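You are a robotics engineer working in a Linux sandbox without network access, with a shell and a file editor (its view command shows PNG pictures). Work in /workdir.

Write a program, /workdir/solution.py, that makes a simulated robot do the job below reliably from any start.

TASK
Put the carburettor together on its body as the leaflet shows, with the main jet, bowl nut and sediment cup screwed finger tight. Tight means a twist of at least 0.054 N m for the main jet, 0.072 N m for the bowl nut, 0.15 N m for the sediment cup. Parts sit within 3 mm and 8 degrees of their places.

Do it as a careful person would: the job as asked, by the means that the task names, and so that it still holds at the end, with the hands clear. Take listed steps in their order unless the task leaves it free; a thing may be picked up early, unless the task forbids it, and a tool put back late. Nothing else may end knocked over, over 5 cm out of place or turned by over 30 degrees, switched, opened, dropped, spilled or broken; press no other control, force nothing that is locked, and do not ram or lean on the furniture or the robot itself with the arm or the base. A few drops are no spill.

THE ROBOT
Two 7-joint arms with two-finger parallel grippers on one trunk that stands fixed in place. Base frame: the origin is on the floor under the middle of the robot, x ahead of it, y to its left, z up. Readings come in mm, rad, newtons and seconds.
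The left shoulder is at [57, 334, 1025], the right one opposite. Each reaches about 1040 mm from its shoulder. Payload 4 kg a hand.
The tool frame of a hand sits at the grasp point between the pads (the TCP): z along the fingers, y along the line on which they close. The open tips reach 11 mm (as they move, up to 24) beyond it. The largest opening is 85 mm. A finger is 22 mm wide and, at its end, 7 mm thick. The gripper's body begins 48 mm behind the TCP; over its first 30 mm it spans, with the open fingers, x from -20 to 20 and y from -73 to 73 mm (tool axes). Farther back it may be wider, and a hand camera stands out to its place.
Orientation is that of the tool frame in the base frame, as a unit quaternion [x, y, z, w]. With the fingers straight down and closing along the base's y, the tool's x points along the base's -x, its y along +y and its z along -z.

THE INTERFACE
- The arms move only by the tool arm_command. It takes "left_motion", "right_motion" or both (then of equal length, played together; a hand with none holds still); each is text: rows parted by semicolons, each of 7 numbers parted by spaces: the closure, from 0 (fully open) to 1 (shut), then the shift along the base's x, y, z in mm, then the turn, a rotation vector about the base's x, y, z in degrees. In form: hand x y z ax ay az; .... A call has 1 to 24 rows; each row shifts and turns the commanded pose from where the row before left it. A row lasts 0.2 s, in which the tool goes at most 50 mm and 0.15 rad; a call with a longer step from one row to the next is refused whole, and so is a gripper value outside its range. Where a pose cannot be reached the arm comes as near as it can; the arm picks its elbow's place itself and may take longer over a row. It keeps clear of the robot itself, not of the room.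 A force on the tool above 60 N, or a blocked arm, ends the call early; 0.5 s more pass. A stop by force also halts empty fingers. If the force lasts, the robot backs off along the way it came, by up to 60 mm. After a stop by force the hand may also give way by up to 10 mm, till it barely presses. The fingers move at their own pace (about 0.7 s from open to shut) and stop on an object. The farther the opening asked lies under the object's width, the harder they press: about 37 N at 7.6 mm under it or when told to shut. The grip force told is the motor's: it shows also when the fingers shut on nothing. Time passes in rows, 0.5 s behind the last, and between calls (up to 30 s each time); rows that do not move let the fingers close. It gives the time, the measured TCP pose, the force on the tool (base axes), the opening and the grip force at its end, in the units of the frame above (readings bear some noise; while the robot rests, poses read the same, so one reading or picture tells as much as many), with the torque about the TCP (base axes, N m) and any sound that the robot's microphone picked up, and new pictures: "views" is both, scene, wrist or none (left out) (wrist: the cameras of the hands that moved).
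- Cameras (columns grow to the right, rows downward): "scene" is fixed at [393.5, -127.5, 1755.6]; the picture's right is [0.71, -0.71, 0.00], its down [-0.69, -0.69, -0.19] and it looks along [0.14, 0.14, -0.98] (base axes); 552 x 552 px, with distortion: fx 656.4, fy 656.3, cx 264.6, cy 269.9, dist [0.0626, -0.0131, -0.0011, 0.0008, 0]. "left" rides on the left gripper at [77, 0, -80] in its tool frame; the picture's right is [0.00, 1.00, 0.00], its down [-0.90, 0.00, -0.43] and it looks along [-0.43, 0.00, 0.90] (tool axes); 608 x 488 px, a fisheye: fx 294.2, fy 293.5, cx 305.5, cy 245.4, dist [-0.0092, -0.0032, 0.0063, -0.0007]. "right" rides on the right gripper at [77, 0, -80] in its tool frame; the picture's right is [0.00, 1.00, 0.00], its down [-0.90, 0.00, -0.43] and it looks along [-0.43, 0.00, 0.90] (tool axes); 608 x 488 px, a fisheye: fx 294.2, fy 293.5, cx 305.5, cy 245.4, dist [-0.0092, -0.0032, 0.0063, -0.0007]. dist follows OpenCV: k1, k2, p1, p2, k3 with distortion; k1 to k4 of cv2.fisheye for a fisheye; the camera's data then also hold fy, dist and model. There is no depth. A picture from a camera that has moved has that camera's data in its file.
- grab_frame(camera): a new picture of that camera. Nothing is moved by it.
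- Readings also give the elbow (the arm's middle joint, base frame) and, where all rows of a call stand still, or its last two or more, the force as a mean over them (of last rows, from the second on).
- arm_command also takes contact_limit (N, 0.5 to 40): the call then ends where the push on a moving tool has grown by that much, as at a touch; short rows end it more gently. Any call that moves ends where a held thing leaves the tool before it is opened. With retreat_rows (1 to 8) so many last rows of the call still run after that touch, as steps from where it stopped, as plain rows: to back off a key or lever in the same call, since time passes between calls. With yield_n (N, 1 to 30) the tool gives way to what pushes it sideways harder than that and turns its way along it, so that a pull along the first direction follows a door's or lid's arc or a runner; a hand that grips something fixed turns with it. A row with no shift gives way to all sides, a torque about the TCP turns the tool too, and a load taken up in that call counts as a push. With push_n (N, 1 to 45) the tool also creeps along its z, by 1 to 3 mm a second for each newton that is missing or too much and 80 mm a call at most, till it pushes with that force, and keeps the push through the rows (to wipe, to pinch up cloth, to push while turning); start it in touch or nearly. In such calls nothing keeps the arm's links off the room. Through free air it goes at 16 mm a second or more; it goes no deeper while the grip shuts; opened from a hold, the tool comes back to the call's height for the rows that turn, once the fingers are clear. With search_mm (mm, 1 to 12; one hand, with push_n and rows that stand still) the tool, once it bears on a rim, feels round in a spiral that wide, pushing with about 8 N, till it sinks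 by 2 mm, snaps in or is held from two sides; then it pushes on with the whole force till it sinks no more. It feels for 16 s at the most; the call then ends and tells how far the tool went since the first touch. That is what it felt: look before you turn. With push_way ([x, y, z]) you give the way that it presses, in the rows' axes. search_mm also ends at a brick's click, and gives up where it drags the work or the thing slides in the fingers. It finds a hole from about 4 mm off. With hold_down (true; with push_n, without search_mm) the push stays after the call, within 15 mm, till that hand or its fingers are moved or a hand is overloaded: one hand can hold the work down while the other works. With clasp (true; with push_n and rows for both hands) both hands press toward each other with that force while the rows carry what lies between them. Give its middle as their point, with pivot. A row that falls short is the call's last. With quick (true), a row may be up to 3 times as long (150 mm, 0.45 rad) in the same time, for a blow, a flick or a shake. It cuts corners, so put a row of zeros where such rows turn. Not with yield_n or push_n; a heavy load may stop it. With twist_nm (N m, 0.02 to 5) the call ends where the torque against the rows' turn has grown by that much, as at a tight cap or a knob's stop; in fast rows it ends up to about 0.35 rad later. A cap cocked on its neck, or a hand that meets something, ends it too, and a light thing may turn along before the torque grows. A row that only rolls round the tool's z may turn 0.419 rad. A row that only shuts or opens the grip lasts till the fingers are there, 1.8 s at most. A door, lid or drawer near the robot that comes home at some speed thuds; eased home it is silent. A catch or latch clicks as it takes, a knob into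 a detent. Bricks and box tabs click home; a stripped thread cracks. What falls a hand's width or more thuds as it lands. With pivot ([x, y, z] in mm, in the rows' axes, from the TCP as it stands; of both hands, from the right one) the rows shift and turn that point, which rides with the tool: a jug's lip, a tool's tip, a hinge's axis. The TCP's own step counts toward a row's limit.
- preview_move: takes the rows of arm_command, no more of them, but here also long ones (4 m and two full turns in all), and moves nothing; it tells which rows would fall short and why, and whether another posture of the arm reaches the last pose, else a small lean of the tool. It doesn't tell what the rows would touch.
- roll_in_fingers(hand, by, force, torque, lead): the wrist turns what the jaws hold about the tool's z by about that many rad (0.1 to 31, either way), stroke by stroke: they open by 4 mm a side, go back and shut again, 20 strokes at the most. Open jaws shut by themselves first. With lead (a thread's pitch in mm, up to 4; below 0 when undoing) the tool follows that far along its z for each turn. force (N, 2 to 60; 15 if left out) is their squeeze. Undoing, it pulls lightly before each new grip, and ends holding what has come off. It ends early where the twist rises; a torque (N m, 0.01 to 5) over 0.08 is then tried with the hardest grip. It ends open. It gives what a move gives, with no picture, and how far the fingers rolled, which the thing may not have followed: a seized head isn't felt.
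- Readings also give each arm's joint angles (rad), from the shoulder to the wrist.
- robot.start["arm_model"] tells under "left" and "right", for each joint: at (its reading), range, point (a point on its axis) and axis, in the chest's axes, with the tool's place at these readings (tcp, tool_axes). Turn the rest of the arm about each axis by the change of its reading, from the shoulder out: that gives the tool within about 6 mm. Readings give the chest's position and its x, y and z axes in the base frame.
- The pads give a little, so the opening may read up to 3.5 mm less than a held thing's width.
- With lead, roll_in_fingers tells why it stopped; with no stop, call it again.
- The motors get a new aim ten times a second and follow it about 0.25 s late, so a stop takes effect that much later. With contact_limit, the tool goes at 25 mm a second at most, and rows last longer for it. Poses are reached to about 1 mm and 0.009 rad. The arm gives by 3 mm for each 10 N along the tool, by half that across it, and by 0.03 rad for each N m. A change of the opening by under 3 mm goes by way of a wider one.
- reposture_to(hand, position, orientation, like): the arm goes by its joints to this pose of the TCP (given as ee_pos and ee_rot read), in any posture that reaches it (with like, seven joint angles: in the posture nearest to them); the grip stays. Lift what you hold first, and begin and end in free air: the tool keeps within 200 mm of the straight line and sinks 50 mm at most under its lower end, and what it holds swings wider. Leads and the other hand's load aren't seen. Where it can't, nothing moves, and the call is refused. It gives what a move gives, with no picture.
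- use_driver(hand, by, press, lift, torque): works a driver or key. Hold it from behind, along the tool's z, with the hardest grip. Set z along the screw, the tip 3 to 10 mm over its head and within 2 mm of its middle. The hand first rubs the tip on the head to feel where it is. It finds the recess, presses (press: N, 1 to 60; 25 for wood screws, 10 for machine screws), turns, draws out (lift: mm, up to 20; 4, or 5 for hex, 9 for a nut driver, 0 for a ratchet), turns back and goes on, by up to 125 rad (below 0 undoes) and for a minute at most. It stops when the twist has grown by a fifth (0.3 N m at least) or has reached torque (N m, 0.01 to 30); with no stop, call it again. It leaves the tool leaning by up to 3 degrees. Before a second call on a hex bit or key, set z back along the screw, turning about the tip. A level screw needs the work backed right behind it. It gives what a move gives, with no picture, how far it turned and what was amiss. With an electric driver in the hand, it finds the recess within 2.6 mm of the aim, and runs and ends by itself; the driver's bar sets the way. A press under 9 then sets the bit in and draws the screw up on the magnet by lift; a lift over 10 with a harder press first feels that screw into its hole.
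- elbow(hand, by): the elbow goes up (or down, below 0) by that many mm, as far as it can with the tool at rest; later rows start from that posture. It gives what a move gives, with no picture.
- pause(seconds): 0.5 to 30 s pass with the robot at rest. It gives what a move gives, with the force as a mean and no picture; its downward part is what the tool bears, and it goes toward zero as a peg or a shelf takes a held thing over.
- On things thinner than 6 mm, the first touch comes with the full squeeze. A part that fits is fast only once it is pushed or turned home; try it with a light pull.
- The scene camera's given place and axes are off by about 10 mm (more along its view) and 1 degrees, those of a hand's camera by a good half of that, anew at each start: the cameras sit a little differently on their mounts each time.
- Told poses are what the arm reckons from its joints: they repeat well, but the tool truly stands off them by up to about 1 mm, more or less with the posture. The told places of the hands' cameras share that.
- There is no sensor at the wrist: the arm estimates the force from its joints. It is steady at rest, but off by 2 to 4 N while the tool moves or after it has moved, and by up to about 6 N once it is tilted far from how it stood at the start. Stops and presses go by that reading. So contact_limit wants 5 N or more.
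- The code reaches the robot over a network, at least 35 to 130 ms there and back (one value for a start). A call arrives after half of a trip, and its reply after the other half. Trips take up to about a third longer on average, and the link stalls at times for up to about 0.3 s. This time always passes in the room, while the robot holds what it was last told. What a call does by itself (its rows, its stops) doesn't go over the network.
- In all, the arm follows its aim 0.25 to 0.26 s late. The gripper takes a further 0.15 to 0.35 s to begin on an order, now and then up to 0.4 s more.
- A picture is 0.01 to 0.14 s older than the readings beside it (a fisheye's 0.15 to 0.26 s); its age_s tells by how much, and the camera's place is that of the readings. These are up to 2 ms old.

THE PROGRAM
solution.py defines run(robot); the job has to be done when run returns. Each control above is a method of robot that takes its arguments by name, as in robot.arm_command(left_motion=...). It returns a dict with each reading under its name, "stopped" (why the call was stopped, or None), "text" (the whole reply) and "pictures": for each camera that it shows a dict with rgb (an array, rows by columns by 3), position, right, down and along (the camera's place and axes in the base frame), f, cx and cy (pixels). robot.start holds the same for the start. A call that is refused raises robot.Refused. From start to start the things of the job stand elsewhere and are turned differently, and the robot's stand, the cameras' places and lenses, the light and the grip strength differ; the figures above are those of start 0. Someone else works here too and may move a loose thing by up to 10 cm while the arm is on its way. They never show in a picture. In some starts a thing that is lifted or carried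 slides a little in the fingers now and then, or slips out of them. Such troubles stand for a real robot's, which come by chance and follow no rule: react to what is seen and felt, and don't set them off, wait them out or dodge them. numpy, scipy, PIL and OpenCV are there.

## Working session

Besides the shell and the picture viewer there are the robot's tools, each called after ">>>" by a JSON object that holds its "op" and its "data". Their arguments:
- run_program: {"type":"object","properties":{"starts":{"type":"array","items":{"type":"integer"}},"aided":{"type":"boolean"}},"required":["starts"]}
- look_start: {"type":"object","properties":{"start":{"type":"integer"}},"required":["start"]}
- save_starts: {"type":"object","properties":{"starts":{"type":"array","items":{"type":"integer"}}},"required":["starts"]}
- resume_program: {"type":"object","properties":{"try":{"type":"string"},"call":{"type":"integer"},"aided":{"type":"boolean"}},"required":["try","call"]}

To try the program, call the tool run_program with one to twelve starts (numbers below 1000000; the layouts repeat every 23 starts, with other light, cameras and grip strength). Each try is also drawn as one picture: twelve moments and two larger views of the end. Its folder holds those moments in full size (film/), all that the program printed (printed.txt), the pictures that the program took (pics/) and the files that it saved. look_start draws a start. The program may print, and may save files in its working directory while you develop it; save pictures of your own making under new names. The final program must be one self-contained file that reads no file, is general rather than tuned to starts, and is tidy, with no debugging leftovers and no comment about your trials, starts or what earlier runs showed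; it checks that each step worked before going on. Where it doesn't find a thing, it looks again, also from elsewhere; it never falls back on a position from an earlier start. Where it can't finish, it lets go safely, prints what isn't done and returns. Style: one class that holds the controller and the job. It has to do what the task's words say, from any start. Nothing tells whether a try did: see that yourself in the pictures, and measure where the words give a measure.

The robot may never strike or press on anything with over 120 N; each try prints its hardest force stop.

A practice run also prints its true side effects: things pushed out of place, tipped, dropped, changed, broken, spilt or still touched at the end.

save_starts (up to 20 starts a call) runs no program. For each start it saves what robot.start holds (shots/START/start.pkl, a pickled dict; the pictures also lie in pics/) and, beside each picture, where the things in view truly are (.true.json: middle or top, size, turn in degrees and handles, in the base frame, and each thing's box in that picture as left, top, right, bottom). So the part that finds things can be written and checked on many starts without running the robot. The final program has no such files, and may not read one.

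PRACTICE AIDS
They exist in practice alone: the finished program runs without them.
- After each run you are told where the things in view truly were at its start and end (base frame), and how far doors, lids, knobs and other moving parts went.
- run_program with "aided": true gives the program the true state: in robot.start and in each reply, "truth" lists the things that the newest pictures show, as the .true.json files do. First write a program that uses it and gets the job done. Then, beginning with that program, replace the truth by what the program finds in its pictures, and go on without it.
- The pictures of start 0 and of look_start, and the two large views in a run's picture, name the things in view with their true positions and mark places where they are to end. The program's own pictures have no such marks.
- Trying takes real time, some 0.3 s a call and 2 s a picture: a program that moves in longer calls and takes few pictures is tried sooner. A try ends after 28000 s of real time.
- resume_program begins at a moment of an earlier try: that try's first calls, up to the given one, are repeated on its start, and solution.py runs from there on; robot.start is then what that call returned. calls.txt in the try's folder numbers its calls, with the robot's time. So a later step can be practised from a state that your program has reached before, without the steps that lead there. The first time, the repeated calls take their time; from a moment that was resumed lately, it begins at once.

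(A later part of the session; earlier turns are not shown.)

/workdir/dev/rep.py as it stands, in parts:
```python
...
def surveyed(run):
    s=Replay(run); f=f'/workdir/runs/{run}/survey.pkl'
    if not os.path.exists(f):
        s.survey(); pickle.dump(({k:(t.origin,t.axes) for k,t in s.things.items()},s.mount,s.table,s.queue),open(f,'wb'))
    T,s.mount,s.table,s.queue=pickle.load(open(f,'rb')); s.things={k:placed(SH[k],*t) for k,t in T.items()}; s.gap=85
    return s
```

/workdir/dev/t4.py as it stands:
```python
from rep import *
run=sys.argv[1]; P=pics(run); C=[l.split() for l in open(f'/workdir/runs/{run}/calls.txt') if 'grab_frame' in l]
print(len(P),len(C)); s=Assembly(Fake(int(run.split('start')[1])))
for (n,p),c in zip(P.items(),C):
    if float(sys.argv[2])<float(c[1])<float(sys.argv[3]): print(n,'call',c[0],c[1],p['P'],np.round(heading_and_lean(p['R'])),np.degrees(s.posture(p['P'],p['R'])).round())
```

>>> {"op": "run_program", "data": {"starts": [1012,1018,1032,2002,2006,2008,2011,2013,2015,2018,2020,2022]}}

```text
start 1012: the program ran to its end; ended at 1555 s after 731 calls; force stops 0; side effects: none; picture: runs/069_start1012/film.png
truly, at the start (base frame, mm): emulsion tube middle [422.0, 52.0, 750.0], turned -122.0 degrees; float needle middle [626.0, 99.0, 750.0], turned 8.0 degrees; float middle [588.0, 326.0, 748.0], turned 97.0 degrees; hinge pin middle [555.0, -14.0, 755.0], turned -43.0 degrees; bowl seal middle [727.0, -135.0, 759.0], turned -6.0 degrees; float bowl middle [642.0, -67.0, 755.0], turned 49.0 degrees; fibre washer middle [470.0, 152.0, 761.0], turned -45.0 degrees; fuel strainer middle [609.0, 23.0, 746.0], turned -42.0 degrees; cup seal middle [527.0, 96.0, 761.0], turned -45.0 degrees; main jet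 middle [554.0, -69.0, 754.0], turned -46.0 degrees; bowl nut middle [537.0, 186.0, 745.0], turned 21.0 degrees; sediment cup middle [846.0, -128.0, 756.0], turned 52.0 degrees; notched rest middle [555.0, -14.0, 747.0], turned -43.0 degrees; jet board middle [466.0, 119.0, 750.0], turned -45.0 degrees; seal board middle [727.0, -135.0, 749.0], turned -6.0 degrees
truly, at the end (base frame, mm): float middle [679.0, 35.0, 814.0], turned -46.0 degrees; bowl seal middle [678.0, 35.0, 801.0], turned 39.0 degrees; float bowl middle [678.0, 35.0, 817.0], turned 70.0 degrees; fibre washer middle [678.0, 35.0, 833.0], turned -50.0 degrees; fuel strainer middle [727.0, -13.0, 811.0], turned -86.0 degrees; cup seal middle [727.0, -13.0, 801.0], turned -43.0 degrees; main jet middle [679.0, 35.0, 829.0], turned -46.0 degrees; bowl nut middle [679.0, 35.0, 840.0], turned -144.0 degrees; sediment cup middle [727.0, -13.0, 819.0], turned 156.0 degrees; seal board middle [727.0, -135.0, 749.0], turned -6.0 degrees; carburettor leaflet middle [826.0, 163.0, 873.0], turned -44.0 degrees; notched rest middle [555.0, -14.0, 747.0], turned -43.0 degrees; door lever middle [357.0, 656.0, 1021.0], turned to -0.0 degrees (shut 0.0, open 40.0); jet board middle [466.0, 119.0, 750.0], turned -45.0 degrees
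truly, parts that move: door lever turns from 0 (shut) to 40 (open) degrees: -0 at the start, -0 to -0 on the way, -0 at the end
fuel strainer: it slipped out of the fingers
The carburettor is together.

start 1018: the program ran to its end; ended at 1372 s after 476 calls; force stops 0; side effects: none; picture: runs/069_start1018/film.png
truly, at the start (base frame, mm): emulsion tube middle [460.0, -151.0, 750.0], turned -150.0 degrees; float needle middle [323.0, -28.0, 750.0], turned 111.0 degrees; float middle [538.0, 125.0, 748.0], turned -71.0 degrees; hinge pin middle [272.0, -43.0, 755.0], turned -97.0 degrees; bowl seal middle [310.0, -363.0, 759.0], turned -76.0 degrees; float bowl middle [310.0, -504.0, 755.0], turned -171.0 degrees; fibre washer middle [401.0, 100.0, 761.0], turned -98.0 degrees; fuel strainer middle [239.0, 59.0, 751.0], turned 120.0 degrees; cup seal middle [390.0, 20.0, 761.0], turned -98.0 degrees; main jet middle [313.0, -243.0, 754.0], turned -101.0 degrees; bowl nut middle [254.0, -136.0, 745.0], turned 159.0 degrees; sediment cup middle [308.0, -154.0, 756.0], turned -167.0 degrees; carburettor leaflet middle [585.0, -203.0, 873.0], turned -87.0 degrees; seal board middle [310.0, -363.0, 749.0], turned -76.0 degrees; jet board middle [372.0, 83.0, 750.0], turned -98.0 degrees; notched rest middle [271.0, -43.0, 747.0], turned -97.0 degrees
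truly, at the end (base frame, mm): emulsion tube middle [405.0, -155.0, 804.0], turned 36.0 degrees; float needle middle [390.0, -155.0, 804.0], turned 57.0 degrees; float middle [405.0, -155.0, 814.0], turned -90.0 degrees; hinge pin middle [385.0, -155.0, 819.0], turned -91.0 degrees; bowl seal middle [391.0, -152.0, 811.0], turned 45.0 degrees; float bowl middle [310.0, -504.0, 755.0], turned -171.0 degrees; fibre washer middle [401.0, 100.0, 761.0], turned -98.0 degrees; fuel strainer middle [239.0, 59.0, 751.0], turned 120.0 degrees; cup seal middle [390.0, 20.0, 761.0], turned -98.0 degrees; main jet middle [405.0, -155.0, 829.0], turned -90.0 degrees; bowl nut middle [254.0, -136.0, 745.0], turned 159.0 degrees; sediment cup middle [308.0, -154.0, 756.0], turned -167.0 degrees; seal board middle [310.0, -363.0, 749.0], turned -76.0 degrees; carburettor leaflet middle [585.0, -203.0, 873.0], turned -87.0 degrees; notched rest middle [271.0, -43.0, 747.0], turned -97.0 degrees; door lever middle [616.0, 512.0, 1021.0], turned to -0.0 degrees (shut 0.0, open 40.0)
truly, parts that move: door lever turns from 0 (shut) to 40 (open) degrees: -0 at the start, -0 to -0 on the way, -0 at the end
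bowl seal: it slipped out of the fingers
bowl seal: it slipped out of the fingers
bowl seal: it is not to be found
Not put in: bowl seal, float bowl, fibre washer, bowl nut, fuel strainer, cup seal, sediment cup

start 1032: the program ran to its end; ended at 1491 s after 761 calls; force stops 0; side effects: none; picture: runs/069_start1032/film.png
truly, at the start (base frame, mm): emulsion tube middle [395.0, -193.0, 750.0], turned -90.0 degrees; float needle middle [236.0, -340.0, 750.0], turned -84.0 degrees; float middle [265.0, -170.0, 748.0], turned 148.0 degrees; hinge pin middle [308.0, -440.0, 755.0], turned -78.0 degrees; bowl seal middle [287.0, -737.0, 759.0], turned -104.0 degrees; float bowl middle [416.0, -670.0, 755.0], turned 144.0 degrees; fibre washer middle [367.0, -291.0, 761.0], turned -92.0 degrees; fuel strainer middle [273.0, -605.0, 751.0], turned 69.0 degrees; cup seal middle [365.0, -371.0, 761.0], turned -92.0 degrees; main jet middle [268.0, -510.0, 754.0], turned 117.0 degrees; bowl nut middle [356.0, -232.0, 757.0], turned 140.0 degrees; sediment cup middle [374.0, -822.0, 756.0], turned 81.0 degrees; carburettor leaflet middle [587.0, -633.0, 873.0], turned -90.0 degrees; door lever middle [616.0, 161.0, 1021.0], turned to -0.0 degrees (shut 0.0, open 40.0); notched rest middle [307.0, -440.0, 747.0], turned -78.0 degrees; jet board middle [341.0, -310.0, 750.0], turned -92.0 degrees
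truly, at the end (base frame, mm): float needle middle [390.0, -505.0, 804.0], turned 11.0 degrees; float middle [405.0, -504.0, 814.0], turned -89.0 degrees; hinge pin middle [385.0, -504.0, 819.0], turned -90.0 degrees; bowl seal middle [405.0, -505.0, 801.0], turned -1.0 degrees; float bowl middle [405.0, -505.0, 817.0], turned -171.0 degrees; fibre washer middle [405.0, -505.0, 833.0], turned -96.0 degrees; fuel strainer middle [405.0, -573.0, 811.0], turned 120.0 degrees; cup seal middle [405.0, -573.0, 801.0], turned -82.0 degrees; main jet middle [405.0, -505.0, 829.0], turned 30.0 degrees; bowl nut middle [405.0, -505.0, 840.0], turned -33.0 degrees; sediment cup middle [405.0, -573.0, 819.0], turned 122.0 degrees; carburettor leaflet middle [587.0, -633.0, 873.0], turned -90.0 degrees; notched rest middle [307.0, -440.0, 747.0], turned -78.0 degrees; seal board middle [287.0, -737.0, 749.0], turned -104.0 degrees; jet board middle [341.0, -310.0, 750.0], turned -92.0 degrees; door middle [616.0, 450.0, 999.0], turned to 0.0 degrees (shut 0.0, open 100.0)
truly, parts that move: door lever turns from 0 (shut) to 40 (open) degrees: -0 at the start, -0 to -0 on the way, -0 at the end; door turns from 0 (shut) to 100 (open) degrees: 0 at the start, 0 to 0 on the way, 0 at the end
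main jet: it has slid in the fingers
While making room: it slipped out of the fingers
The carburettor is together.

start 2002: the program ran to its end; ended at 1421 s after 669 calls; force stops 0; side effects: none; picture: runs/069_start2002/film.png
truly, at the start (base frame, mm): emulsion tube middle [601.0, -49.0, 750.0], turned 122.0 degrees; float needle middle [568.0, -97.0, 750.0], turned 54.0 degrees; float middle [678.0, 240.0, 748.0], turned -143.0 degrees; hinge pin middle [667.0, -152.0, 755.0], turned -68.0 degrees; bowl seal middle [728.0, -239.0, 759.0], turned -36.0 degrees; float bowl middle [929.0, -261.0, 755.0], turned 102.0 degrees; fibre washer middle [545.0, 90.0, 761.0], turned -41.0 degrees; fuel strainer middle [663.0, 7.0, 751.0], turned 42.0 degrees; cup seal middle [605.0, 38.0, 761.0], turned -41.0 degrees; main jet middle [447.0, -14.0, 754.0], turned 110.0 degrees; bowl nut middle [502.0, -79.0, 745.0], turned 21.0 degrees; sediment cup middle [851.0, -319.0, 756.0], turned -124.0 degrees; jet board middle [543.0, 58.0, 750.0], turned -41.0 degrees; notched rest middle [666.0, -152.0, 747.0], turned -68.0 degrees
truly, at the end (base frame, mm): emulsion tube middle [714.0, -71.0, 804.0], turned 150.0 degrees; float needle middle [703.0, -82.0, 804.0], turned 95.0 degrees; float middle [713.0, -70.0, 814.0], turned -43.0 degrees; bowl seal middle [714.0, -71.0, 801.0], turned 43.0 degrees; float bowl middle [714.0, -70.0, 817.0], turned 56.0 degrees; fibre washer middle [714.0, -70.0, 833.0], turned -49.0 degrees; fuel strainer middle [762.0, -118.0, 811.0], turned 96.0 degrees; cup seal middle [762.0, -119.0, 801.0], turned -30.0 degrees; main jet middle [714.0, -71.0, 829.0], turned 135.0 degrees; bowl nut middle [714.0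, -71.0, 840.0], turned -156.0 degrees; sediment cup middle [762.0, -119.0, 819.0], turned 177.0 degrees; carburettor leaflet middle [914.0, -7.0, 873.0], turned -47.0 degrees; notched rest middle [666.0, -152.0, 747.0], turned -68.0 degrees; seal board middle [728.0, -239.0, 749.0], turned -36.0 degrees; jet board middle [543.0, 58.0, 750.0], turned -41.0 degrees; door middle [188.0, 754.0, 999.0], turned to 0.0 degrees (shut 0.0, open 100.0)
truly, parts that move: door turns from 0 (shut) to 100 (open) degrees: 0 at the start, 0 to 0 on the way, 0 at the end; door lever turns from 0 (shut) to 40 (open) degrees: -0 at the start, -0 to -0 on the way, -0 at the end
The carburettor is together.

start 2006: the program ran to its end; ended at 887 s after 475 calls; force stops 0; side effects: none; picture: runs/069_start2006/film.png
truly, at the start (base frame, mm): emulsion tube middle [611.0, -93.0, 750.0], turned 70.0 degrees; float needle middle [414.0, 111.0, 750.0], turned -71.0 degrees; float middle [460.0, 229.0, 748.0], turned 60.0 degrees; hinge pin middle [626.0, -135.0, 755.0], turned -57.0 degrees; bowl seal middle [739.0, -271.0, 759.0], turned -70.0 degrees; float bowl middle [858.0, -344.0, 755.0], turned -154.0 degrees; fibre washer middle [505.0, 80.0, 761.0], turned -39.0 degrees; fuel strainer middle [658.0, -234.0, 751.0], turned -107.0 degrees; cup seal middle [568.0, 30.0, 761.0], turned -39.0 degrees; main jet middle [596.0, 214.0, 754.0], turned 57.0 degrees; bowl nut middle [726.0, -151.0, 745.0], turned 21.0 degrees; sediment cup middle [908.0, -228.0, 756.0], turned 20.0 degrees; jet board middle [505.0, 47.0, 750.0], turned -39.0 degrees; notched rest middle [625.0, -136.0, 747.0], turned -57.0 degrees; seal board middle [739.0, -271.0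, 749.0], turned -70.0 degrees; door lever middle [357.0, 585.0, 1021.0], turned to -0.0 degrees (shut 0.0, open 40.0)
truly, at the end (base frame, mm): emulsion tube middle [679.0, -36.0, 804.0], turned 102.0 degrees; float middle [680.0, -35.0, 814.0], turned -47.0 degrees; hinge pin middle [665.0, -50.0, 819.0], turned -44.0 degrees; bowl seal middle [761.0, -243.0, 752.0], turned -67.0 degrees; float bowl middle [858.0, -344.0, 755.0], turned -154.0 degrees; fibre washer middle [505.0, 80.0, 761.0], turned -39.0 degrees; fuel strainer middle [658.0, -234.0, 751.0], turned -107.0 degrees; cup seal middle [568.0, 30.0, 761.0], turned -39.0 degrees; main jet middle [679.0, -35.0, 829.0], turned 14.0 degrees; bowl nut middle [726.0, -151.0, 745.0], turned 21.0 degrees; sediment cup middle [908.0, -228.0, 756.0], turned 20.0 degrees; carburettor leaflet middle [821.0, 61.0, 873.0], turned -49.0 degrees; notched rest middle [625.0, -136.0, 747.0], turned -57.0 degrees; door lever middle [357.0, 585.0, 1021.0], turned to -0.0 degrees (shut 0.0, open 40.0); jet board middle [505.0, 47.0, 750.0], turned -39.0 degrees; seal board middle [739.0, -271.0, 749.0], turned -70.0 degrees
truly, parts that move: door lever turns from 0 (shut) to 40 (open) degrees: -0 at the start, -0 to -0 on the way, -0 at the end
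bowl seal: it slipped out of the fingers
bowl seal: the hand cannot get at it
bowl seal: the hand cannot get at it
bowl seal: the hand cannot get at it
bowl seal: the hand cannot get at it
bowl seal: the hand cannot get at it
bowl seal: the hand cannot get at it
bowl seal: the fingers missed it
bowl seal: the fingers missed it
bowl seal: it is not in its seat
Not put in: bowl seal, float bowl, fibre washer, bowl nut, fuel strainer, cup seal, sediment cup

start 2008: the program ran to its end; ended at 1381 s after 651 calls; force stops 0; side effects: none; picture: runs/069_start2008/film.png
truly, at the start (base frame, mm): emulsion tube middle [318.0, -562.0, 750.0], turned -171.0 degrees; float needle middle [296.0, -590.0, 750.0], turned -152.0 degrees; float middle [215.0, -338.0, 748.0], turned -40.0 degrees; hinge pin middle [253.0, -452.0, 755.0], turned -63.0 degrees; bowl seal middle [299.0, -674.0, 759.0], turned -122.0 degrees; float bowl middle [369.0, -793.0, 755.0], turned 159.0 degrees; fibre washer middle [376.0, -285.0, 761.0], turned -90.0 degrees; fuel strainer middle [320.0, -510.0, 751.0], turned 162.0 degrees; cup seal middle [376.0, -365.0, 761.0], turned -90.0 degrees; main jet middle [429.0, -356.0, 754.0], turned -96.0 degrees; bowl nut middle [330.0, -445.0, 745.0], turned 110.0 degrees; sediment cup middle [264.0, -512.0, 756.0], turned 36.0 degrees; carburettor leaflet middle [573.0, -444.0, 873.0], turned -93.0 degrees; door lever middle [616.0, 161.0, 1021.0], turned to -0.0 degrees (shut 0.0, open 40.0); jet board middle [350.0, -305.0, 750.0], turned -90.0 degrees; notched rest middle [253.0, -452.0, 747.0], turned -63.0 degrees
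truly, at the end (base frame, mm): emulsion tube middle [405.0, -505.0, 804.0], turned -145.0 degrees; float needle middle [390.0, -505.0, 804.0], turned -101.0 degrees; float middle [405.0, -506.0, 814.0], turned -92.0 degrees; hinge pin middle [385.0, -505.0, 819.0], turned 89.0 degrees; bowl seal middle [405.0, -505.0, 801.0], turned 7.0 degrees; float bowl middle [405.0, -505.0, 817.0], turned -142.0 degrees; fibre washer middle [406.0, -505.0, 833.0], turned -94.0 degrees; fuel strainer middle [406.0, -573.0, 811.0], turned -168.0 degrees; cup seal middle [405.0, -573.0, 801.0], turned -80.0 degrees; main jet middle [405.0, -505.0, 829.0], turned -151.0 degrees; bowl nut middle [405.0, -505.0, 840.0], turned -168.0 degrees; sediment cup middle [405.0, -573.0, 819.0], turned 56.0 degrees; carburettor leaflet middle [573.0, -444.0, 873.0], turned -93.0 degrees; seal board middle [299.0, -674.0, 749.0], turned -122.0 degrees; notched rest middle [253.0, -452.0, 747.0], turned -63.0 degrees; jet board middle [350.0, -305.0, 750.0], turned -90.0 degrees
truly, parts that move: door lever turns from 0 (shut) to 40 (open) degrees: -0 at the start, -0 to -0 on the way, -0 at the end; door turns from 0 (shut) to 100 (open) degrees: 0 at the start, 0 to 0 on the way, 0 at the end
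float: it has slid in the fingers
The carburettor is together.

start 2011: the program ran to its end; ended at 1424 s after 682 calls; force stops 0; side effects: none; picture: runs/069_start2011/film.png
truly, at the start (base frame, mm): emulsion tube middle [511.0, 166.0, 750.0], turned -95.0 degrees; float needle middle [851.0, -111.0, 750.0], turned -92.0 degrees; float middle [560.0, 185.0, 748.0], turned -46.0 degrees; hinge pin middle [533.0, -109.0, 755.0], turned -84.0 degrees; bowl seal middle [636.0, -171.0, 759.0], turned -24.0 degrees; float bowl middle [930.0, -239.0, 755.0], turned -176.0 degrees; fibre washer middle [498.0, 100.0, 761.0], turned -47.0 degrees; fuel strainer middle [563.0, 86.0, 751.0], turned -58.0 degrees; cup seal middle [553.0, 41.0, 761.0], turned -47.0 degrees; main jet middle [378.0, 226.0, 754.0], turned 133.0 degrees; bowl nut middle [585.0, 231.0, 745.0], turned -156.0 degrees; sediment cup middle [812.0, -269.0, 756.0], turned 52.0 degrees; notched rest middle [533.0, -109.0, 747.0], turned -84.0 degrees; light switch rocker middle [662.0, 379.0, 1243.0], turned to 7.0 degrees (shut -7.0, open 7.0); seal board middle [636.0, -171.0, 749.0], turned -24.0 degrees; jet board middle [493.0, 67.0, 750.0], turned -47.0 degrees
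truly, at the end (base frame, mm): float middle [679.0, -35.0, 814.0], turned -45.0 degrees; bowl seal middle [679.0, -35.0, 801.0], turned 29.0 degrees; float bowl middle [679.0, -36.0, 817.0], turned 125.0 degrees; fibre washer middle [679.0, -35.0, 833.0], turned -47.0 degrees; fuel strainer middle [727.0, -83.0, 811.0], turned -53.0 degrees; cup seal middle [727.0, -83.0, 801.0], turned -29.0 degrees; main jet middle [679.0, -35.0, 829.0], turned 136.0 degrees; bowl nut middle [679.0, -35.0, 840.0], turned 43.0 degrees; sediment cup middle [727.0, -83.0, 819.0], turned -11.0 degrees; carburettor leaflet middle [823.0, 87.0, 873.0], turned -45.0 degrees; seal board middle [636.0, -171.0, 749.0], turned -24.0 degrees; notched rest middle [533.0, -109.0, 747.0], turned -84.0 degrees; jet board middle [493.0, 67.0, 750.0], turned -47.0 degrees; light switch rocker middle [662.0, 379.0, 1243.0], turned to 7.0 degrees (shut -7.0, open 7.0)
truly, parts that move: light switch rocker turns from -7 (shut) to 7 (open) degrees: 7 at the start, 7 to 7 on the way, 7 at the end
The carburettor is together.

start 2013: the program ran to its end; ended at 1388 s after 623 calls; force stops 0; side effects: none; picture: runs/069_start2013/film.png
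truly, at the start (base frame, mm): emulsion tube middle [401.0, -39.0, 750.0], turned -113.0 degrees; float needle middle [570.0, 40.0, 750.0], turned 80.0 degrees; float middle [547.0, 134.0, 748.0], turned -174.0 degrees; hinge pin middle [594.0, -60.0, 755.0], turned -47.0 degrees; bowl seal middle [776.0, -238.0, 759.0], turned -40.0 degrees; float bowl middle [892.0, -325.0, 755.0], turned -118.0 degrees; fibre washer middle [488.0, 33.0, 761.0], turned -43.0 degrees; fuel strainer middle [827.0, -360.0, 751.0], turned 88.0 degrees; cup seal middle [547.0, -21.0, 761.0], turned -43.0 degrees; main jet middle [488.0, -120.0, 754.0], turned -155.0 degrees; bowl nut middle [695.0, -286.0, 745.0], turned 20.0 degrees; sediment cup middle [648.0, -225.0, 756.0], turned -144.0 degrees; notched rest middle [594.0, -60.0, 747.0], turned -47.0 degrees; door lever middle [357.0, 514.0, 1021.0], turned to -0.0 degrees (shut 0.0, open 40.0); jet board middle [485.0, 0.0, 750.0], turned -43.0 degrees; seal board middle [776.0, -238.0, 749.0], turned -40.0 degrees
truly, at the end (base frame, mm): float middle [678.0, -106.0, 814.0], turned -45.0 degrees; bowl seal middle [679.0, -106.0, 801.0], turned 45.0 degrees; float bowl middle [679.0, -106.0, 817.0], turned 11.0 degrees; fibre washer middle [678.0, -106.0, 833.0], turned -49.0 degrees; fuel strainer middle [727.0, -154.0, 811.0], turned 119.0 degrees; cup seal middle [726.0, -154.0, 801.0], turned -29.0 degrees; main jet middle [679.0, -106.0, 829.0], turned -165.0 degrees; bowl nut middle [679.0, -106.0, 840.0], turned -83.0 degrees; sediment cup middle [727.0, -154.0, 819.0], turned -132.0 degrees; carburettor leaflet middle [851.0, -26.0, 873.0], turned -42.0 degrees; seal board middle [776.0, -238.0, 749.0], turned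 -40.0 degrees; door lever middle [357.0, 514.0, 1021.0], turned to -0.0 degrees (shut 0.0, open 40.0); notched rest middle [594.0, -60.0, 747.0], turned -47.0 degrees; jet board middle [485.0, 0.0, 750.0], turned -43.0 degrees; door middle [153.0, 718.0, 999.0], turned to 0.0 degrees (shut 0.0, open 100.0)
truly, parts that move: door lever turns from 0 (shut) to 40 (open) degrees: -0 at the start, -0 to -0 on the way, -0 at the end; door turns from 0 (shut) to 100 (open) degrees: 0 at the start, 0 to 0 on the way, 0 at the end
The carburettor is together.

start 2015: the program ran to its end; ended at 1950 s after 910 calls; force stops 0; side effects: none; picture: runs/069_start2015/film.png
truly, at the start (base frame, mm): emulsion tube middle [532.0, 168.0, 750.0], turned 159.0 degrees; float needle middle [370.0, 53.0, 750.0], turned 162.0 degrees; float middle [580.0, 133.0, 748.0], turned -49.0 degrees; hinge pin middle [580.0, -42.0, 755.0], turned -60.0 degrees; bowl seal middle [814.0, -193.0, 759.0], turned -25.0 degrees; float bowl middle [612.0, -130.0, 755.0], turned -72.0 degrees; fibre washer middle [487.0, 114.0, 761.0], turned -55.0 degrees; fuel strainer middle [640.0, 53.0, 751.0], turned -140.0 degrees; cup seal middle [533.0, 49.0, 761.0], turned -55.0 degrees; main jet middle [430.0, -31.0, 754.0], turned 70.0 degrees; bowl nut middle [318.0, 110.0, 745.0], turned -114.0 degrees; sediment cup middle [863.0, -318.0, 756.0], turned 96.0 degrees; jet board middle [477.0, 83.0, 750.0], turned -55.0 degrees; notched rest middle [579.0, -42.0, 747.0], turned -60.0 degrees; carburettor leaflet middle [820.0, 98.0, 873.0], turned -45.0 degrees
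truly, at the end (base frame, mm): float needle middle [668.0, -47.0, 804.0], turned 79.0 degrees; float middle [678.0, -35.0, 814.0], turned -43.0 degrees; bowl seal middle [678.0, -35.0, 801.0], turned 56.0 degrees; float bowl middle [679.0, -35.0, 817.0], turned -47.0 degrees; fibre washer middle [678.0, -35.0, 833.0], turned -26.0 degrees; fuel strainer middle [727.0, -83.0, 811.0], turned -174.0 degrees; cup seal middle [727.0, -84.0, 801.0], turned -47.0 degrees; main jet middle [679.0, -35.0, 829.0], turned 73.0 degrees; bowl nut middle [679.0, -35.0, 840.0], turned 30.0 degrees; sediment cup middle [727.0, -83.0, 819.0], turned 20.0 degrees; carburettor leaflet middle [820.0, 98.0, 873.0], turned -45.0 degrees; seal board middle [814.0, -193.0, 749.0], turned -25.0 degrees; notched rest middle [579.0, -42.0, 747.0], turned -60.0 degrees; jet board middle [477.0, 83.0, 750.0], turned -55.0 degrees
truly, parts that move: door lever turns from 0 (shut) to 40 (open) degrees: -0 at the start, -0 to -0 on the way, -0 at the end
main jet: it slipped out of the fingers
float needle: it has slid in the fingers
float needle: it slipped out of the fingers
float needle: it slipped out of the fingers
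bowl nut: it has slid in the fingers
The carburettor is together.

start 2018: the program ran to its end; ended at 1485 s after 721 calls; force stops 0; side effects: none; picture: runs/069_start2018/film.png
truly, at the start (base frame, mm): emulsion tube middle [555.0, 162.0, 750.0], turned -175.0 degrees; float needle middle [582.0, -10.0, 750.0], turned -146.0 degrees; float middle [645.0, -108.0, 748.0], turned -132.0 degrees; hinge pin middle [573.0, -78.0, 755.0], turned -60.0 degrees; bowl seal middle [678.0, -214.0, 759.0], turned -70.0 degrees; float bowl middle [772.0, -120.0, 755.0], turned 23.0 degrees; fibre washer middle [503.0, 100.0, 761.0], turned -45.0 degrees; fuel strainer middle [619.0, 12.0, 746.0], turned -135.0 degrees; cup seal middle [559.0, 43.0, 761.0], turned -45.0 degrees; main jet middle [420.0, -1.0, 754.0], turned 24.0 degrees; bowl nut middle [499.0, -48.0, 745.0], turned 52.0 degrees; sediment cup middle [966.0, -146.0, 756.0], turned 45.0 degrees; door lever middle [357.0, 585.0, 1021.0], turned to -0.0 degrees (shut 0.0, open 40.0); jet board middle [499.0, 67.0, 750.0], turned -45.0 degrees; notched rest middle [573.0, -79.0, 747.0], turned -60.0 degrees
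truly, at the end (base frame, mm): float middle [679.0, -36.0, 814.0], turned -46.0 degrees; bowl seal middle [679.0, -35.0, 801.0], turned 36.0 degrees; float bowl middle [679.0, -36.0, 817.0], turned 82.0 degrees; fibre washer middle [678.0, -35.0, 833.0], turned -49.0 degrees; fuel strainer middle [727.0, -84.0, 811.0], turned -176.0 degrees; cup seal middle [727.0, -84.0, 801.0], turned -31.0 degrees; main jet middle [679.0, -35.0, 829.0], turned 14.0 degrees; bowl nut middle [679.0, -35.0, 840.0], turned -158.0 degrees; sediment cup middle [727.0, -83.0, 819.0], turned 140.0 degrees; carburettor leaflet middle [821.0, 99.0, 873.0], turned -45.0 degrees; seal board middle [678.0, -214.0, 749.0], turned -70.0 degrees; notched rest middle [573.0, -79.0, 747.0], turned -60.0 degrees; door lever middle [357.0, 585.0, 1021.0], turned to -0.0 degrees (shut 0.0, open 40.0); jet board middle [499.0, 67.0, 750.0], turned -45.0 degrees; door middle [153.0, 789.0, 999.0], turned to 0.0 degrees (shut 0.0, open 100.0)
truly, parts that move: door lever turns from 0 (shut) to 40 (open) degrees: -0 at the start, -0 to -0 on the way, -0 at the end; door turns from 0 (shut) to 100 (open) degrees: 0 at the start, 0 to 0 on the way, 0 at the end
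bowl nut: it has been moved
The carburettor is together.

start 2020: the program ran to its end; ended at 1221 s after 586 calls; force stops 0; side effects: none; picture: runs/069_start2020/film.png
truly, at the start (base frame, mm): emulsion tube middle [484.0, 152.0, 750.0], turned -166.0 degrees; float needle middle [573.0, -4.0, 750.0], turned 30.0 degrees; float middle [363.0, -197.0, 748.0], turned -80.0 degrees; hinge pin middle [351.0, -114.0, 755.0], turned -68.0 degrees; bowl seal middle [393.0, -374.0, 759.0], turned -86.0 degrees; float bowl middle [510.0, -352.0, 755.0], turned 19.0 degrees; fibre washer middle [461.0, 64.0, 761.0], turned -91.0 degrees; fuel strainer middle [546.0, -62.0, 751.0], turned 108.0 degrees; cup seal middle [460.0, -16.0, 761.0], turned -91.0 degrees; main jet middle [385.0, 210.0, 754.0], turned 121.0 degrees; bowl nut middle [426.0, -122.0, 745.0], turned 95.0 degrees; sediment cup middle [418.0, -483.0, 756.0], turned -14.0 degrees; carburettor leaflet middle [695.0, -171.0, 873.0], turned -91.0 degrees; notched rest middle [351.0, -114.0, 747.0], turned -68.0 degrees; jet board middle [434.0, 44.0, 750.0], turned -91.0 degrees; door lever middle [716.0, 512.0, 1021.0], turned to -0.0 degrees (shut 0.0, open 40.0)
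truly, at the end (base frame, mm): float needle middle [489.0, -155.0, 804.0], turned -101.0 degrees; float middle [505.0, -154.0, 814.0], turned -89.0 degrees; hinge pin middle [485.0, -155.0, 819.0], turned -90.0 degrees; bowl seal middle [505.0, -155.0, 801.0], turned -2.0 degrees; float bowl middle [504.0, -155.0, 817.0], turned 13.0 degrees; fibre washer middle [505.0, -154.0, 833.0], turned -93.0 degrees; fuel strainer middle [505.0, -223.0, 811.0], turned 68.0 degrees; cup seal middle [505.0, -223.0, 801.0], turned -109.0 degrees; main jet middle [505.0, -155.0, 829.0], turned 91.0 degrees; bowl nut middle [505.0, -155.0, 840.0], turned -127.0 degrees; sediment cup middle [505.0, -223.0, 819.0], turned -2.0 degrees; carburettor leaflet middle [695.0, -171.0, 873.0], turned -91.0 degrees; seal board middle [393.0, -374.0, 749.0], turned -86.0 degrees; notched rest middle [351.0, -114.0, 747.0], turned -68.0 degrees; jet board middle [434.0, 44.0, 750.0], turned -91.0 degrees
truly, parts that move: door lever turns from 0 (shut) to 40 (open) degrees: -0 at the start, -0 to -0 on the way, -0 at the end
The carburettor is together.

start 2022: the program ran to its end; ended at 1721 s after 863 calls; force stops 0; side effects: none; picture: runs/069_start2022/film.png
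truly, at the start (base frame, mm): emulsion tube middle [295.0, -342.0, 750.0], turned 100.0 degrees; float needle middle [336.0, -327.0, 743.0], turned -1.0 degrees; float middle [531.0, -211.0, 748.0], turned -91.0 degrees; hinge pin middle [316.0, -418.0, 755.0], turned -123.0 degrees; bowl seal middle [437.0, -631.0, 759.0], turned -108.0 degrees; float bowl middle [534.0, -741.0, 755.0], turned 116.0 degrees; fibre washer middle [430.0, -258.0, 761.0], turned -91.0 degrees; fuel strainer middle [522.0, -516.0, 751.0], turned -112.0 degrees; cup seal middle [428.0, -338.0, 761.0], turned -91.0 degrees; main jet middle [322.0, -261.0, 754.0], turned -132.0 degrees; bowl nut middle [319.0, -571.0, 745.0], turned -29.0 degrees; sediment cup middle [320.0, -777.0, 756.0], turned -145.0 degrees; door lever middle [666.0, 212.0, 1021.0], turned to -0.0 degrees (shut 0.0, open 40.0); carburettor leaflet middle [644.0, -470.0, 873.0], turned -90.0 degrees; seal board middle [437.0, -631.0, 749.0], turned -108.0 degrees; notched rest middle [315.0, -418.0, 747.0], turned -123.0 degrees
truly, at the end (base frame, mm): emulsion tube middle [455.0, -455.0, 804.0], turned 10.0 degrees; float needle middle [440.0, -455.0, 804.0], turned -91.0 degrees; float middle [456.0, -455.0, 814.0], turned -90.0 degrees; hinge pin middle [435.0, -454.0, 819.0], turned -91.0 degrees; bowl seal middle [455.0, -454.0, 801.0], turned 167.0 degrees; float bowl middle [456.0, -455.0, 817.0], turned 178.0 degrees; fibre washer middle [456.0, -455.0, 833.0], turned -93.0 degrees; fuel strainer middle [456.0, -522.0, 811.0], turned 58.0 degrees; cup seal middle [455.0, -523.0, 801.0], turned -93.0 degrees; main jet middle [455.0, -455.0, 829.0], turned 90.0 degrees; bowl nut middle [455.0, -455.0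, 840.0], turned -84.0 degrees; sediment cup middle [455.0, -523.0, 819.0], turned -103.0 degrees; carburettor leaflet middle [644.0, -470.0, 873.0], turned -90.0 degrees; seal board middle [437.0, -631.0, 749.0], turned -108.0 degrees; notched rest middle [315.0, -418.0, 747.0], turned -123.0 degrees; jet board middle [403.0, -277.0, 750.0], turned -91.0 degrees
truly, parts that move: door lever turns from 0 (shut) to 40 (open) degrees: -0 at the start, -0 to -0 on the way, -0 at the end
main jet: it has slid in the fingers
float needle: it slipped out of the fingers
bowl seal: it slipped out of the fingers
float bowl: it slipped out of the fingers
The carburettor is together.
```

```bash
cd /workdir/dev && python t4.py 069_start2006 680 900 | cut -c1-80; echo; python t4.py 069_start1018 620 900 | cut -c1-80; (python - <<'E' &
from rep import *
surveyed('069_start2006')
E
) ; (python - <<'E' &
from rep import *
surveyed('069_start1018')
E
)
```

```text
112 112
338 call 300 620.6 [ 400.34 -281.94  810.22] [ 52. -10.] [ 14.  31.   0. 117.  1
341 call 303 625.4 [ 400.94 -298.94  809.71] [-38. -10.] [ -1.  31.   0. 118. -1
346 call 308 631.8 [ 393.7  -318.61  773.98] [4. 0.] [  2.  33.   0. 128.  -0.  
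355 call 317 642.5 [ 393.17 -318.83  789.02] [4. 0.] [  2.  30.   0. 127.  -0.  
362 call 323 653.1 [ 392.78 -143.14  893.29] [-48.  10.] [ 37.  21.   0. 114.  1
365 call 326 660.0 [ 409.15 -171.35  893.73] [102.  10.] [ 16.  21.   0. 114. -1
368 call 329 665.0 [ 390.73 -163.09  894.85] [27. 10.] [ 26.  14.   0. 124.  -1.
372 call 333 672.0 [ 419.91 -110.02  832.26] [ 72. -30.] [42. 48.  0. 83. 15. 76
375 call 336 678.1 [ 373.13 -144.94  838.79] [-18.  20.] [  46.   23.    0.  131
379 call 339 689.5 [ 381.45 -166.47  887.19] [27. 10.] [ 27.  14.   0. 126.   0.
382 call 342 722.2 [ 305.23 -172.83  889.39] [33.  0.] [ 32.  12.   0. 128.  -0.
386 call 345 756.0 [ 414.88 -169.92  865.26] [-18. -10.] [ 20.  29.   0. 105.  -
389 call 348 761.8 [ 385.88 -193.63  836.36] [71. 20.] [  7.  23.   0. 133. -51.
392 call 351 773.5 [ 402.41 -140.37  864.66] [ 72. -10.] [ 34.  30.   0. 105.   
395 call 354 779.1 [ 362.63 -159.38  835.69] [-3. 20.] [  42.   21.    0.  138. 
398 call 357 791.4 [328.96  -3.07 887.21] [50. 10.] [ 51.  21.   0. 115.   0.  3
402 call 360 824.2 [240.55 -66.77 887.49] [56. 10.] [ 56.  10.   0. 132.   0.  2
405 call 363 857.7 [ 413.31 -116.05  836.71] [ 73. -20.] [39. 40.  0. 94. 12. 63
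408 call 366 863.3 [ 424.02 -152.99  864.84] [-17. -10.] [ 21.  31.   0. 102.  -
412 call 369 877.3 [388.31 -99.67 807.42] [105. -30.] [ 53.  44.   0. 100.  27. 
415 call 372 880.5 [389.01 -99.89 807.55] [105. -30.] [ 53.  44.   0. 100.  28. 
418 call 375 896.9 [ 281.17 -290.65  887.49] [ 10. -10.] [ 10.  11.   0. 130.   Traceback (most recent call last):
  File "/workdir/dev/t4.py", line 2, in <module>
    run=sys.argv[1]; P=pics(run); C=[l.split() for l in open(f'/workdir/runs/{run}/calls.txt') if 'grab_frame' in l]
                       ~~~~^^^^^
  File "/workdir/dev/rep.py", line 5, in pics
    k=int(run.split('start')[1]); st=Fake(k).start; p0=st['pictures']['right']
                                     ~~~~^^^
  File "/workdir/dev/rep.py", line 3, in __init__
    def __init__(s,k): s.start=pickle.load(open(f'/workdir/shots/{k}/start.pkl','rb'))
                                           ~~~~^^^^^^^^^^^^^^^^^^^^^^^^^^^^^^^^^^^^^^
FileNotFoundError: [Errno 2] No such file or directory: '/workdir/shots/2006/start.pkl'
```

>>> {"op": "save_starts", "data": {"starts": [2006]}}

```text
shots/2006: start.pkl, pics/000_scene.true.json, pics/000_right.true.json, pics/000_left.true.json
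```

```bash
cd /workdir/dev && (python -c "
from rep import *
surveyed('069_start2006')" > /tmp/bg.txt 2>&1 &) ; python t4.py 069_start2006 560 900 | cut -c1-62; python t4.py 069_start1018 530 622 | cut -c1-62; grep -n -A3 "'bowl seal': model\|'seal board': model" ../src/b_models.py; sed -n 58,60p ../src/b_models.py
```

```text
91 91
313 call 275 561.4 [ 739.19 -269.87  829.52] [-40.  -0.] [  5.
318 call 280 570.1 [ 765.29 -261.28  792.44] [-70.  -0.] [  6.
326 call 288 579.4 [ 764.58 -260.59  804.7 ] [-70.   0.] [  6.
334 call 295 589.5 [ 724.65 -190.42  820.26] [-33.   0.] [ 12.
337 call 298 594.2 [ 723.94 -191.24  819.15] [56. -0.] [12. 63
340 call 301 600.4 [ 698.22 -196.27  887.18] [12. 10.] [12. 47
344 call 304 633.9 [ 760.19 -238.99  821.13] [52.  0.] [ 7. 69
347 call 307 638.3 [ 761.29 -237.87  820.78] [-23.   0.] [  8.
353 call 313 647.6 [ 762.55 -237.61  820.88] [-38.   0.] [  8.
356 call 316 652.4 [ 762.18 -238.11  820.33] [52.  0.] [ 7. 70
362 call 322 661.2 [ 761.93 -237.31  820.8 ] [53.  0.] [ 7. 70
365 call 325 666.0 [ 762.53 -238.21  820.63] [-38.   0.] [  8.
372 call 331 674.4 [ 761.82 -238.14  820.82] [-38.   0.] [  8.
375 call 334 679.2 [ 762.2  -237.3   821.14] [53. -0.] [ 8. 70
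381 call 340 687.8 [ 761.09 -237.79  820.94] [53. -0.] [ 8. 70
384 call 343 692.6 [ 761.91 -237.91  820.81] [-38.  -0.] [  7.
391 call 349 701.3 [ 762.19 -237.36  821.17] [-37.   0.] [  8.
394 call 352 706.1 [ 761.81 -237.01  819.57] [53. -0.] [ 8. 70
400 call 358 714.8 [ 761.92 -237.91  820.71] [53.  1.] [ 7. 69
403 call 361 719.6 [ 762.5  -238.16  820.69] [-38.  -0.] [  7.
408 call 366 729.1 [ 743.97 -217.58  793.76] [42.  0.] [ 9. 68
420 call 377 744.6 [ 761.51 -237.64  821.1 ] [52.  0.] [ 8. 70
423 call 380 749.4 [ 762.35 -237.53  820.95] [-37.   0.] [  8.
428 call 385 759.0 [ 755.71 -215.24  794.19] [10.  0.] [ 9. 70
437 call 394 772.1 [ 760.68 -241.47  824.9 ] [52.  0.] [ 7. 69
440 call 397 776.9 [ 762.72 -241.83  824.69] [-38.  -0.] [  7.
446 call 402 789.8 [ 760.26 -214.6   795.16] [-0.  0.] [ 9. 71
453 call 409 798.7 [ 760.3  -214.46  799.41] [1. 0.] [10. 71. 
456 call 412 803.8 [655.6  -19.54 867.12] [45. 12.] [26. 50.  
459 call 415 807.6 [655.41 -19.64 854.52] [45. 12.] [26. 51.  
464 call 420 812.8 [655.73 -20.16 847.69] [45. 12.] [26. 51.  
511 call 466 870.7 [670.97 -25.72 870.18] [-49.  10.] [ 31.  6
515 call 469 877.4 [680.22 -47.06 869.95] [100.  10.] [ 20.  6
518 call 472 882.3 [666.84 -40.4  870.08] [26. 10.] [26. 51.  
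112 112
300 call 265 536.2 [ 388.02 -167.1   887.47] [103.  10.] [ 18.
304 call 269 542.0 [ 320.78 -357.07  827.62] [ 37. -10.] [  1.
307 call 272 546.7 [ 317.29 -373.43  828.21] [-52. -10.] [-16.
312 call 277 553.5 [ 335.74 -357.56  791.95] [-77.   0.] [ -5.
320 call 284 562.0 [ 336.33 -357.53  805.36] [-76.   0.] [ -5.
327 call 291 572.6 [ 403.62 -241.08  842.83] [-43. -10.] [  8.
330 call 294 578.9 [ 391.21 -212.78  843.54] [ 92. -10.] [ 27.
334 call 297 587.1 [ 366.36 -237.69  887.25] [17. 10.] [ 17.  
338 call 300 620.6 [ 400.34 -281.94  810.22] [ 52. -10.] [ 14.
32:    'seal board': model(block(-42, 42, -42, 42, 0, 10, WOOD), block(-20, -12, -34, 34, 10, 18, WOOD),
33-                        block(12, 20, -34, 34, 10, 18, WOOD), step=1.5),
34-    'notched rest': model(block(-16, 16, -16, 16, 0, 4.6, WOOD), block(-6, 6, -6, 6, 4.6, 13.8, WOOD)),
35-    'float': model(solid(FLOAT_OUTLINE, FLOAT_OUTLINE, -7.8, 7.8, CREAM, bore=7.7),
--
37:    'bowl seal': model(disc(29.6, -.4, .4, BLACK, bore=26.7), disc(29, -1, 1, ANY, bore=27), step=1),
38-    'cup seal': model(disc(13.5, -.8, 1, GREEN, bore=9.9)),
39-    'fibre washer': model(disc(7.8, -.6, 1, RED, bore=3.1)),
40-    'hinge pin': model(disc(1.4, -12.9, 12.9, STEEL), *[telling(disc(1.4, z, z + .1, STEEL), 3) for z in (-13, 12.9)],
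# The thin parts are laid out on holders, where they are looked for first.
HOLDERS = {'bowl seal': ('seal board', (0, 0, 19)), 'cup seal': ('jet board', (60, 26, 21)),
           'fibre washer': ('jet board', (-20, 26, 21)), 'hinge pin': ('notched rest', (0, 0, 15))}
```

```bash
cd /workdir/dev && python - <<'E'
import cv2,numpy as np
def r(run,n): 
    im=cv2.imread(f'/workdir/runs/069_start{run}/pics/{n:03d}_right.png')[90:400,140:470].copy(); cv2.putText(im,f'{run} {n}',(4,16),0,.5,(255,0,255),1); return im
A=[r(2006,n) for n in (326,344,408,428,453)]; B=[r(2006,n) for n in (456,464,511,515,518)]; C=[r(1018,n) for n in (320,338,355,362,365)]; D=[r(1018,n) for n in (368,372,375,386,389)]
cv2.imwrite('/tmp/a.png',np.vstack([np.hstack(x) for x in (A,B,C,D)]))
E
cat /tmp/bg.txt
```

```text
(no output)
```

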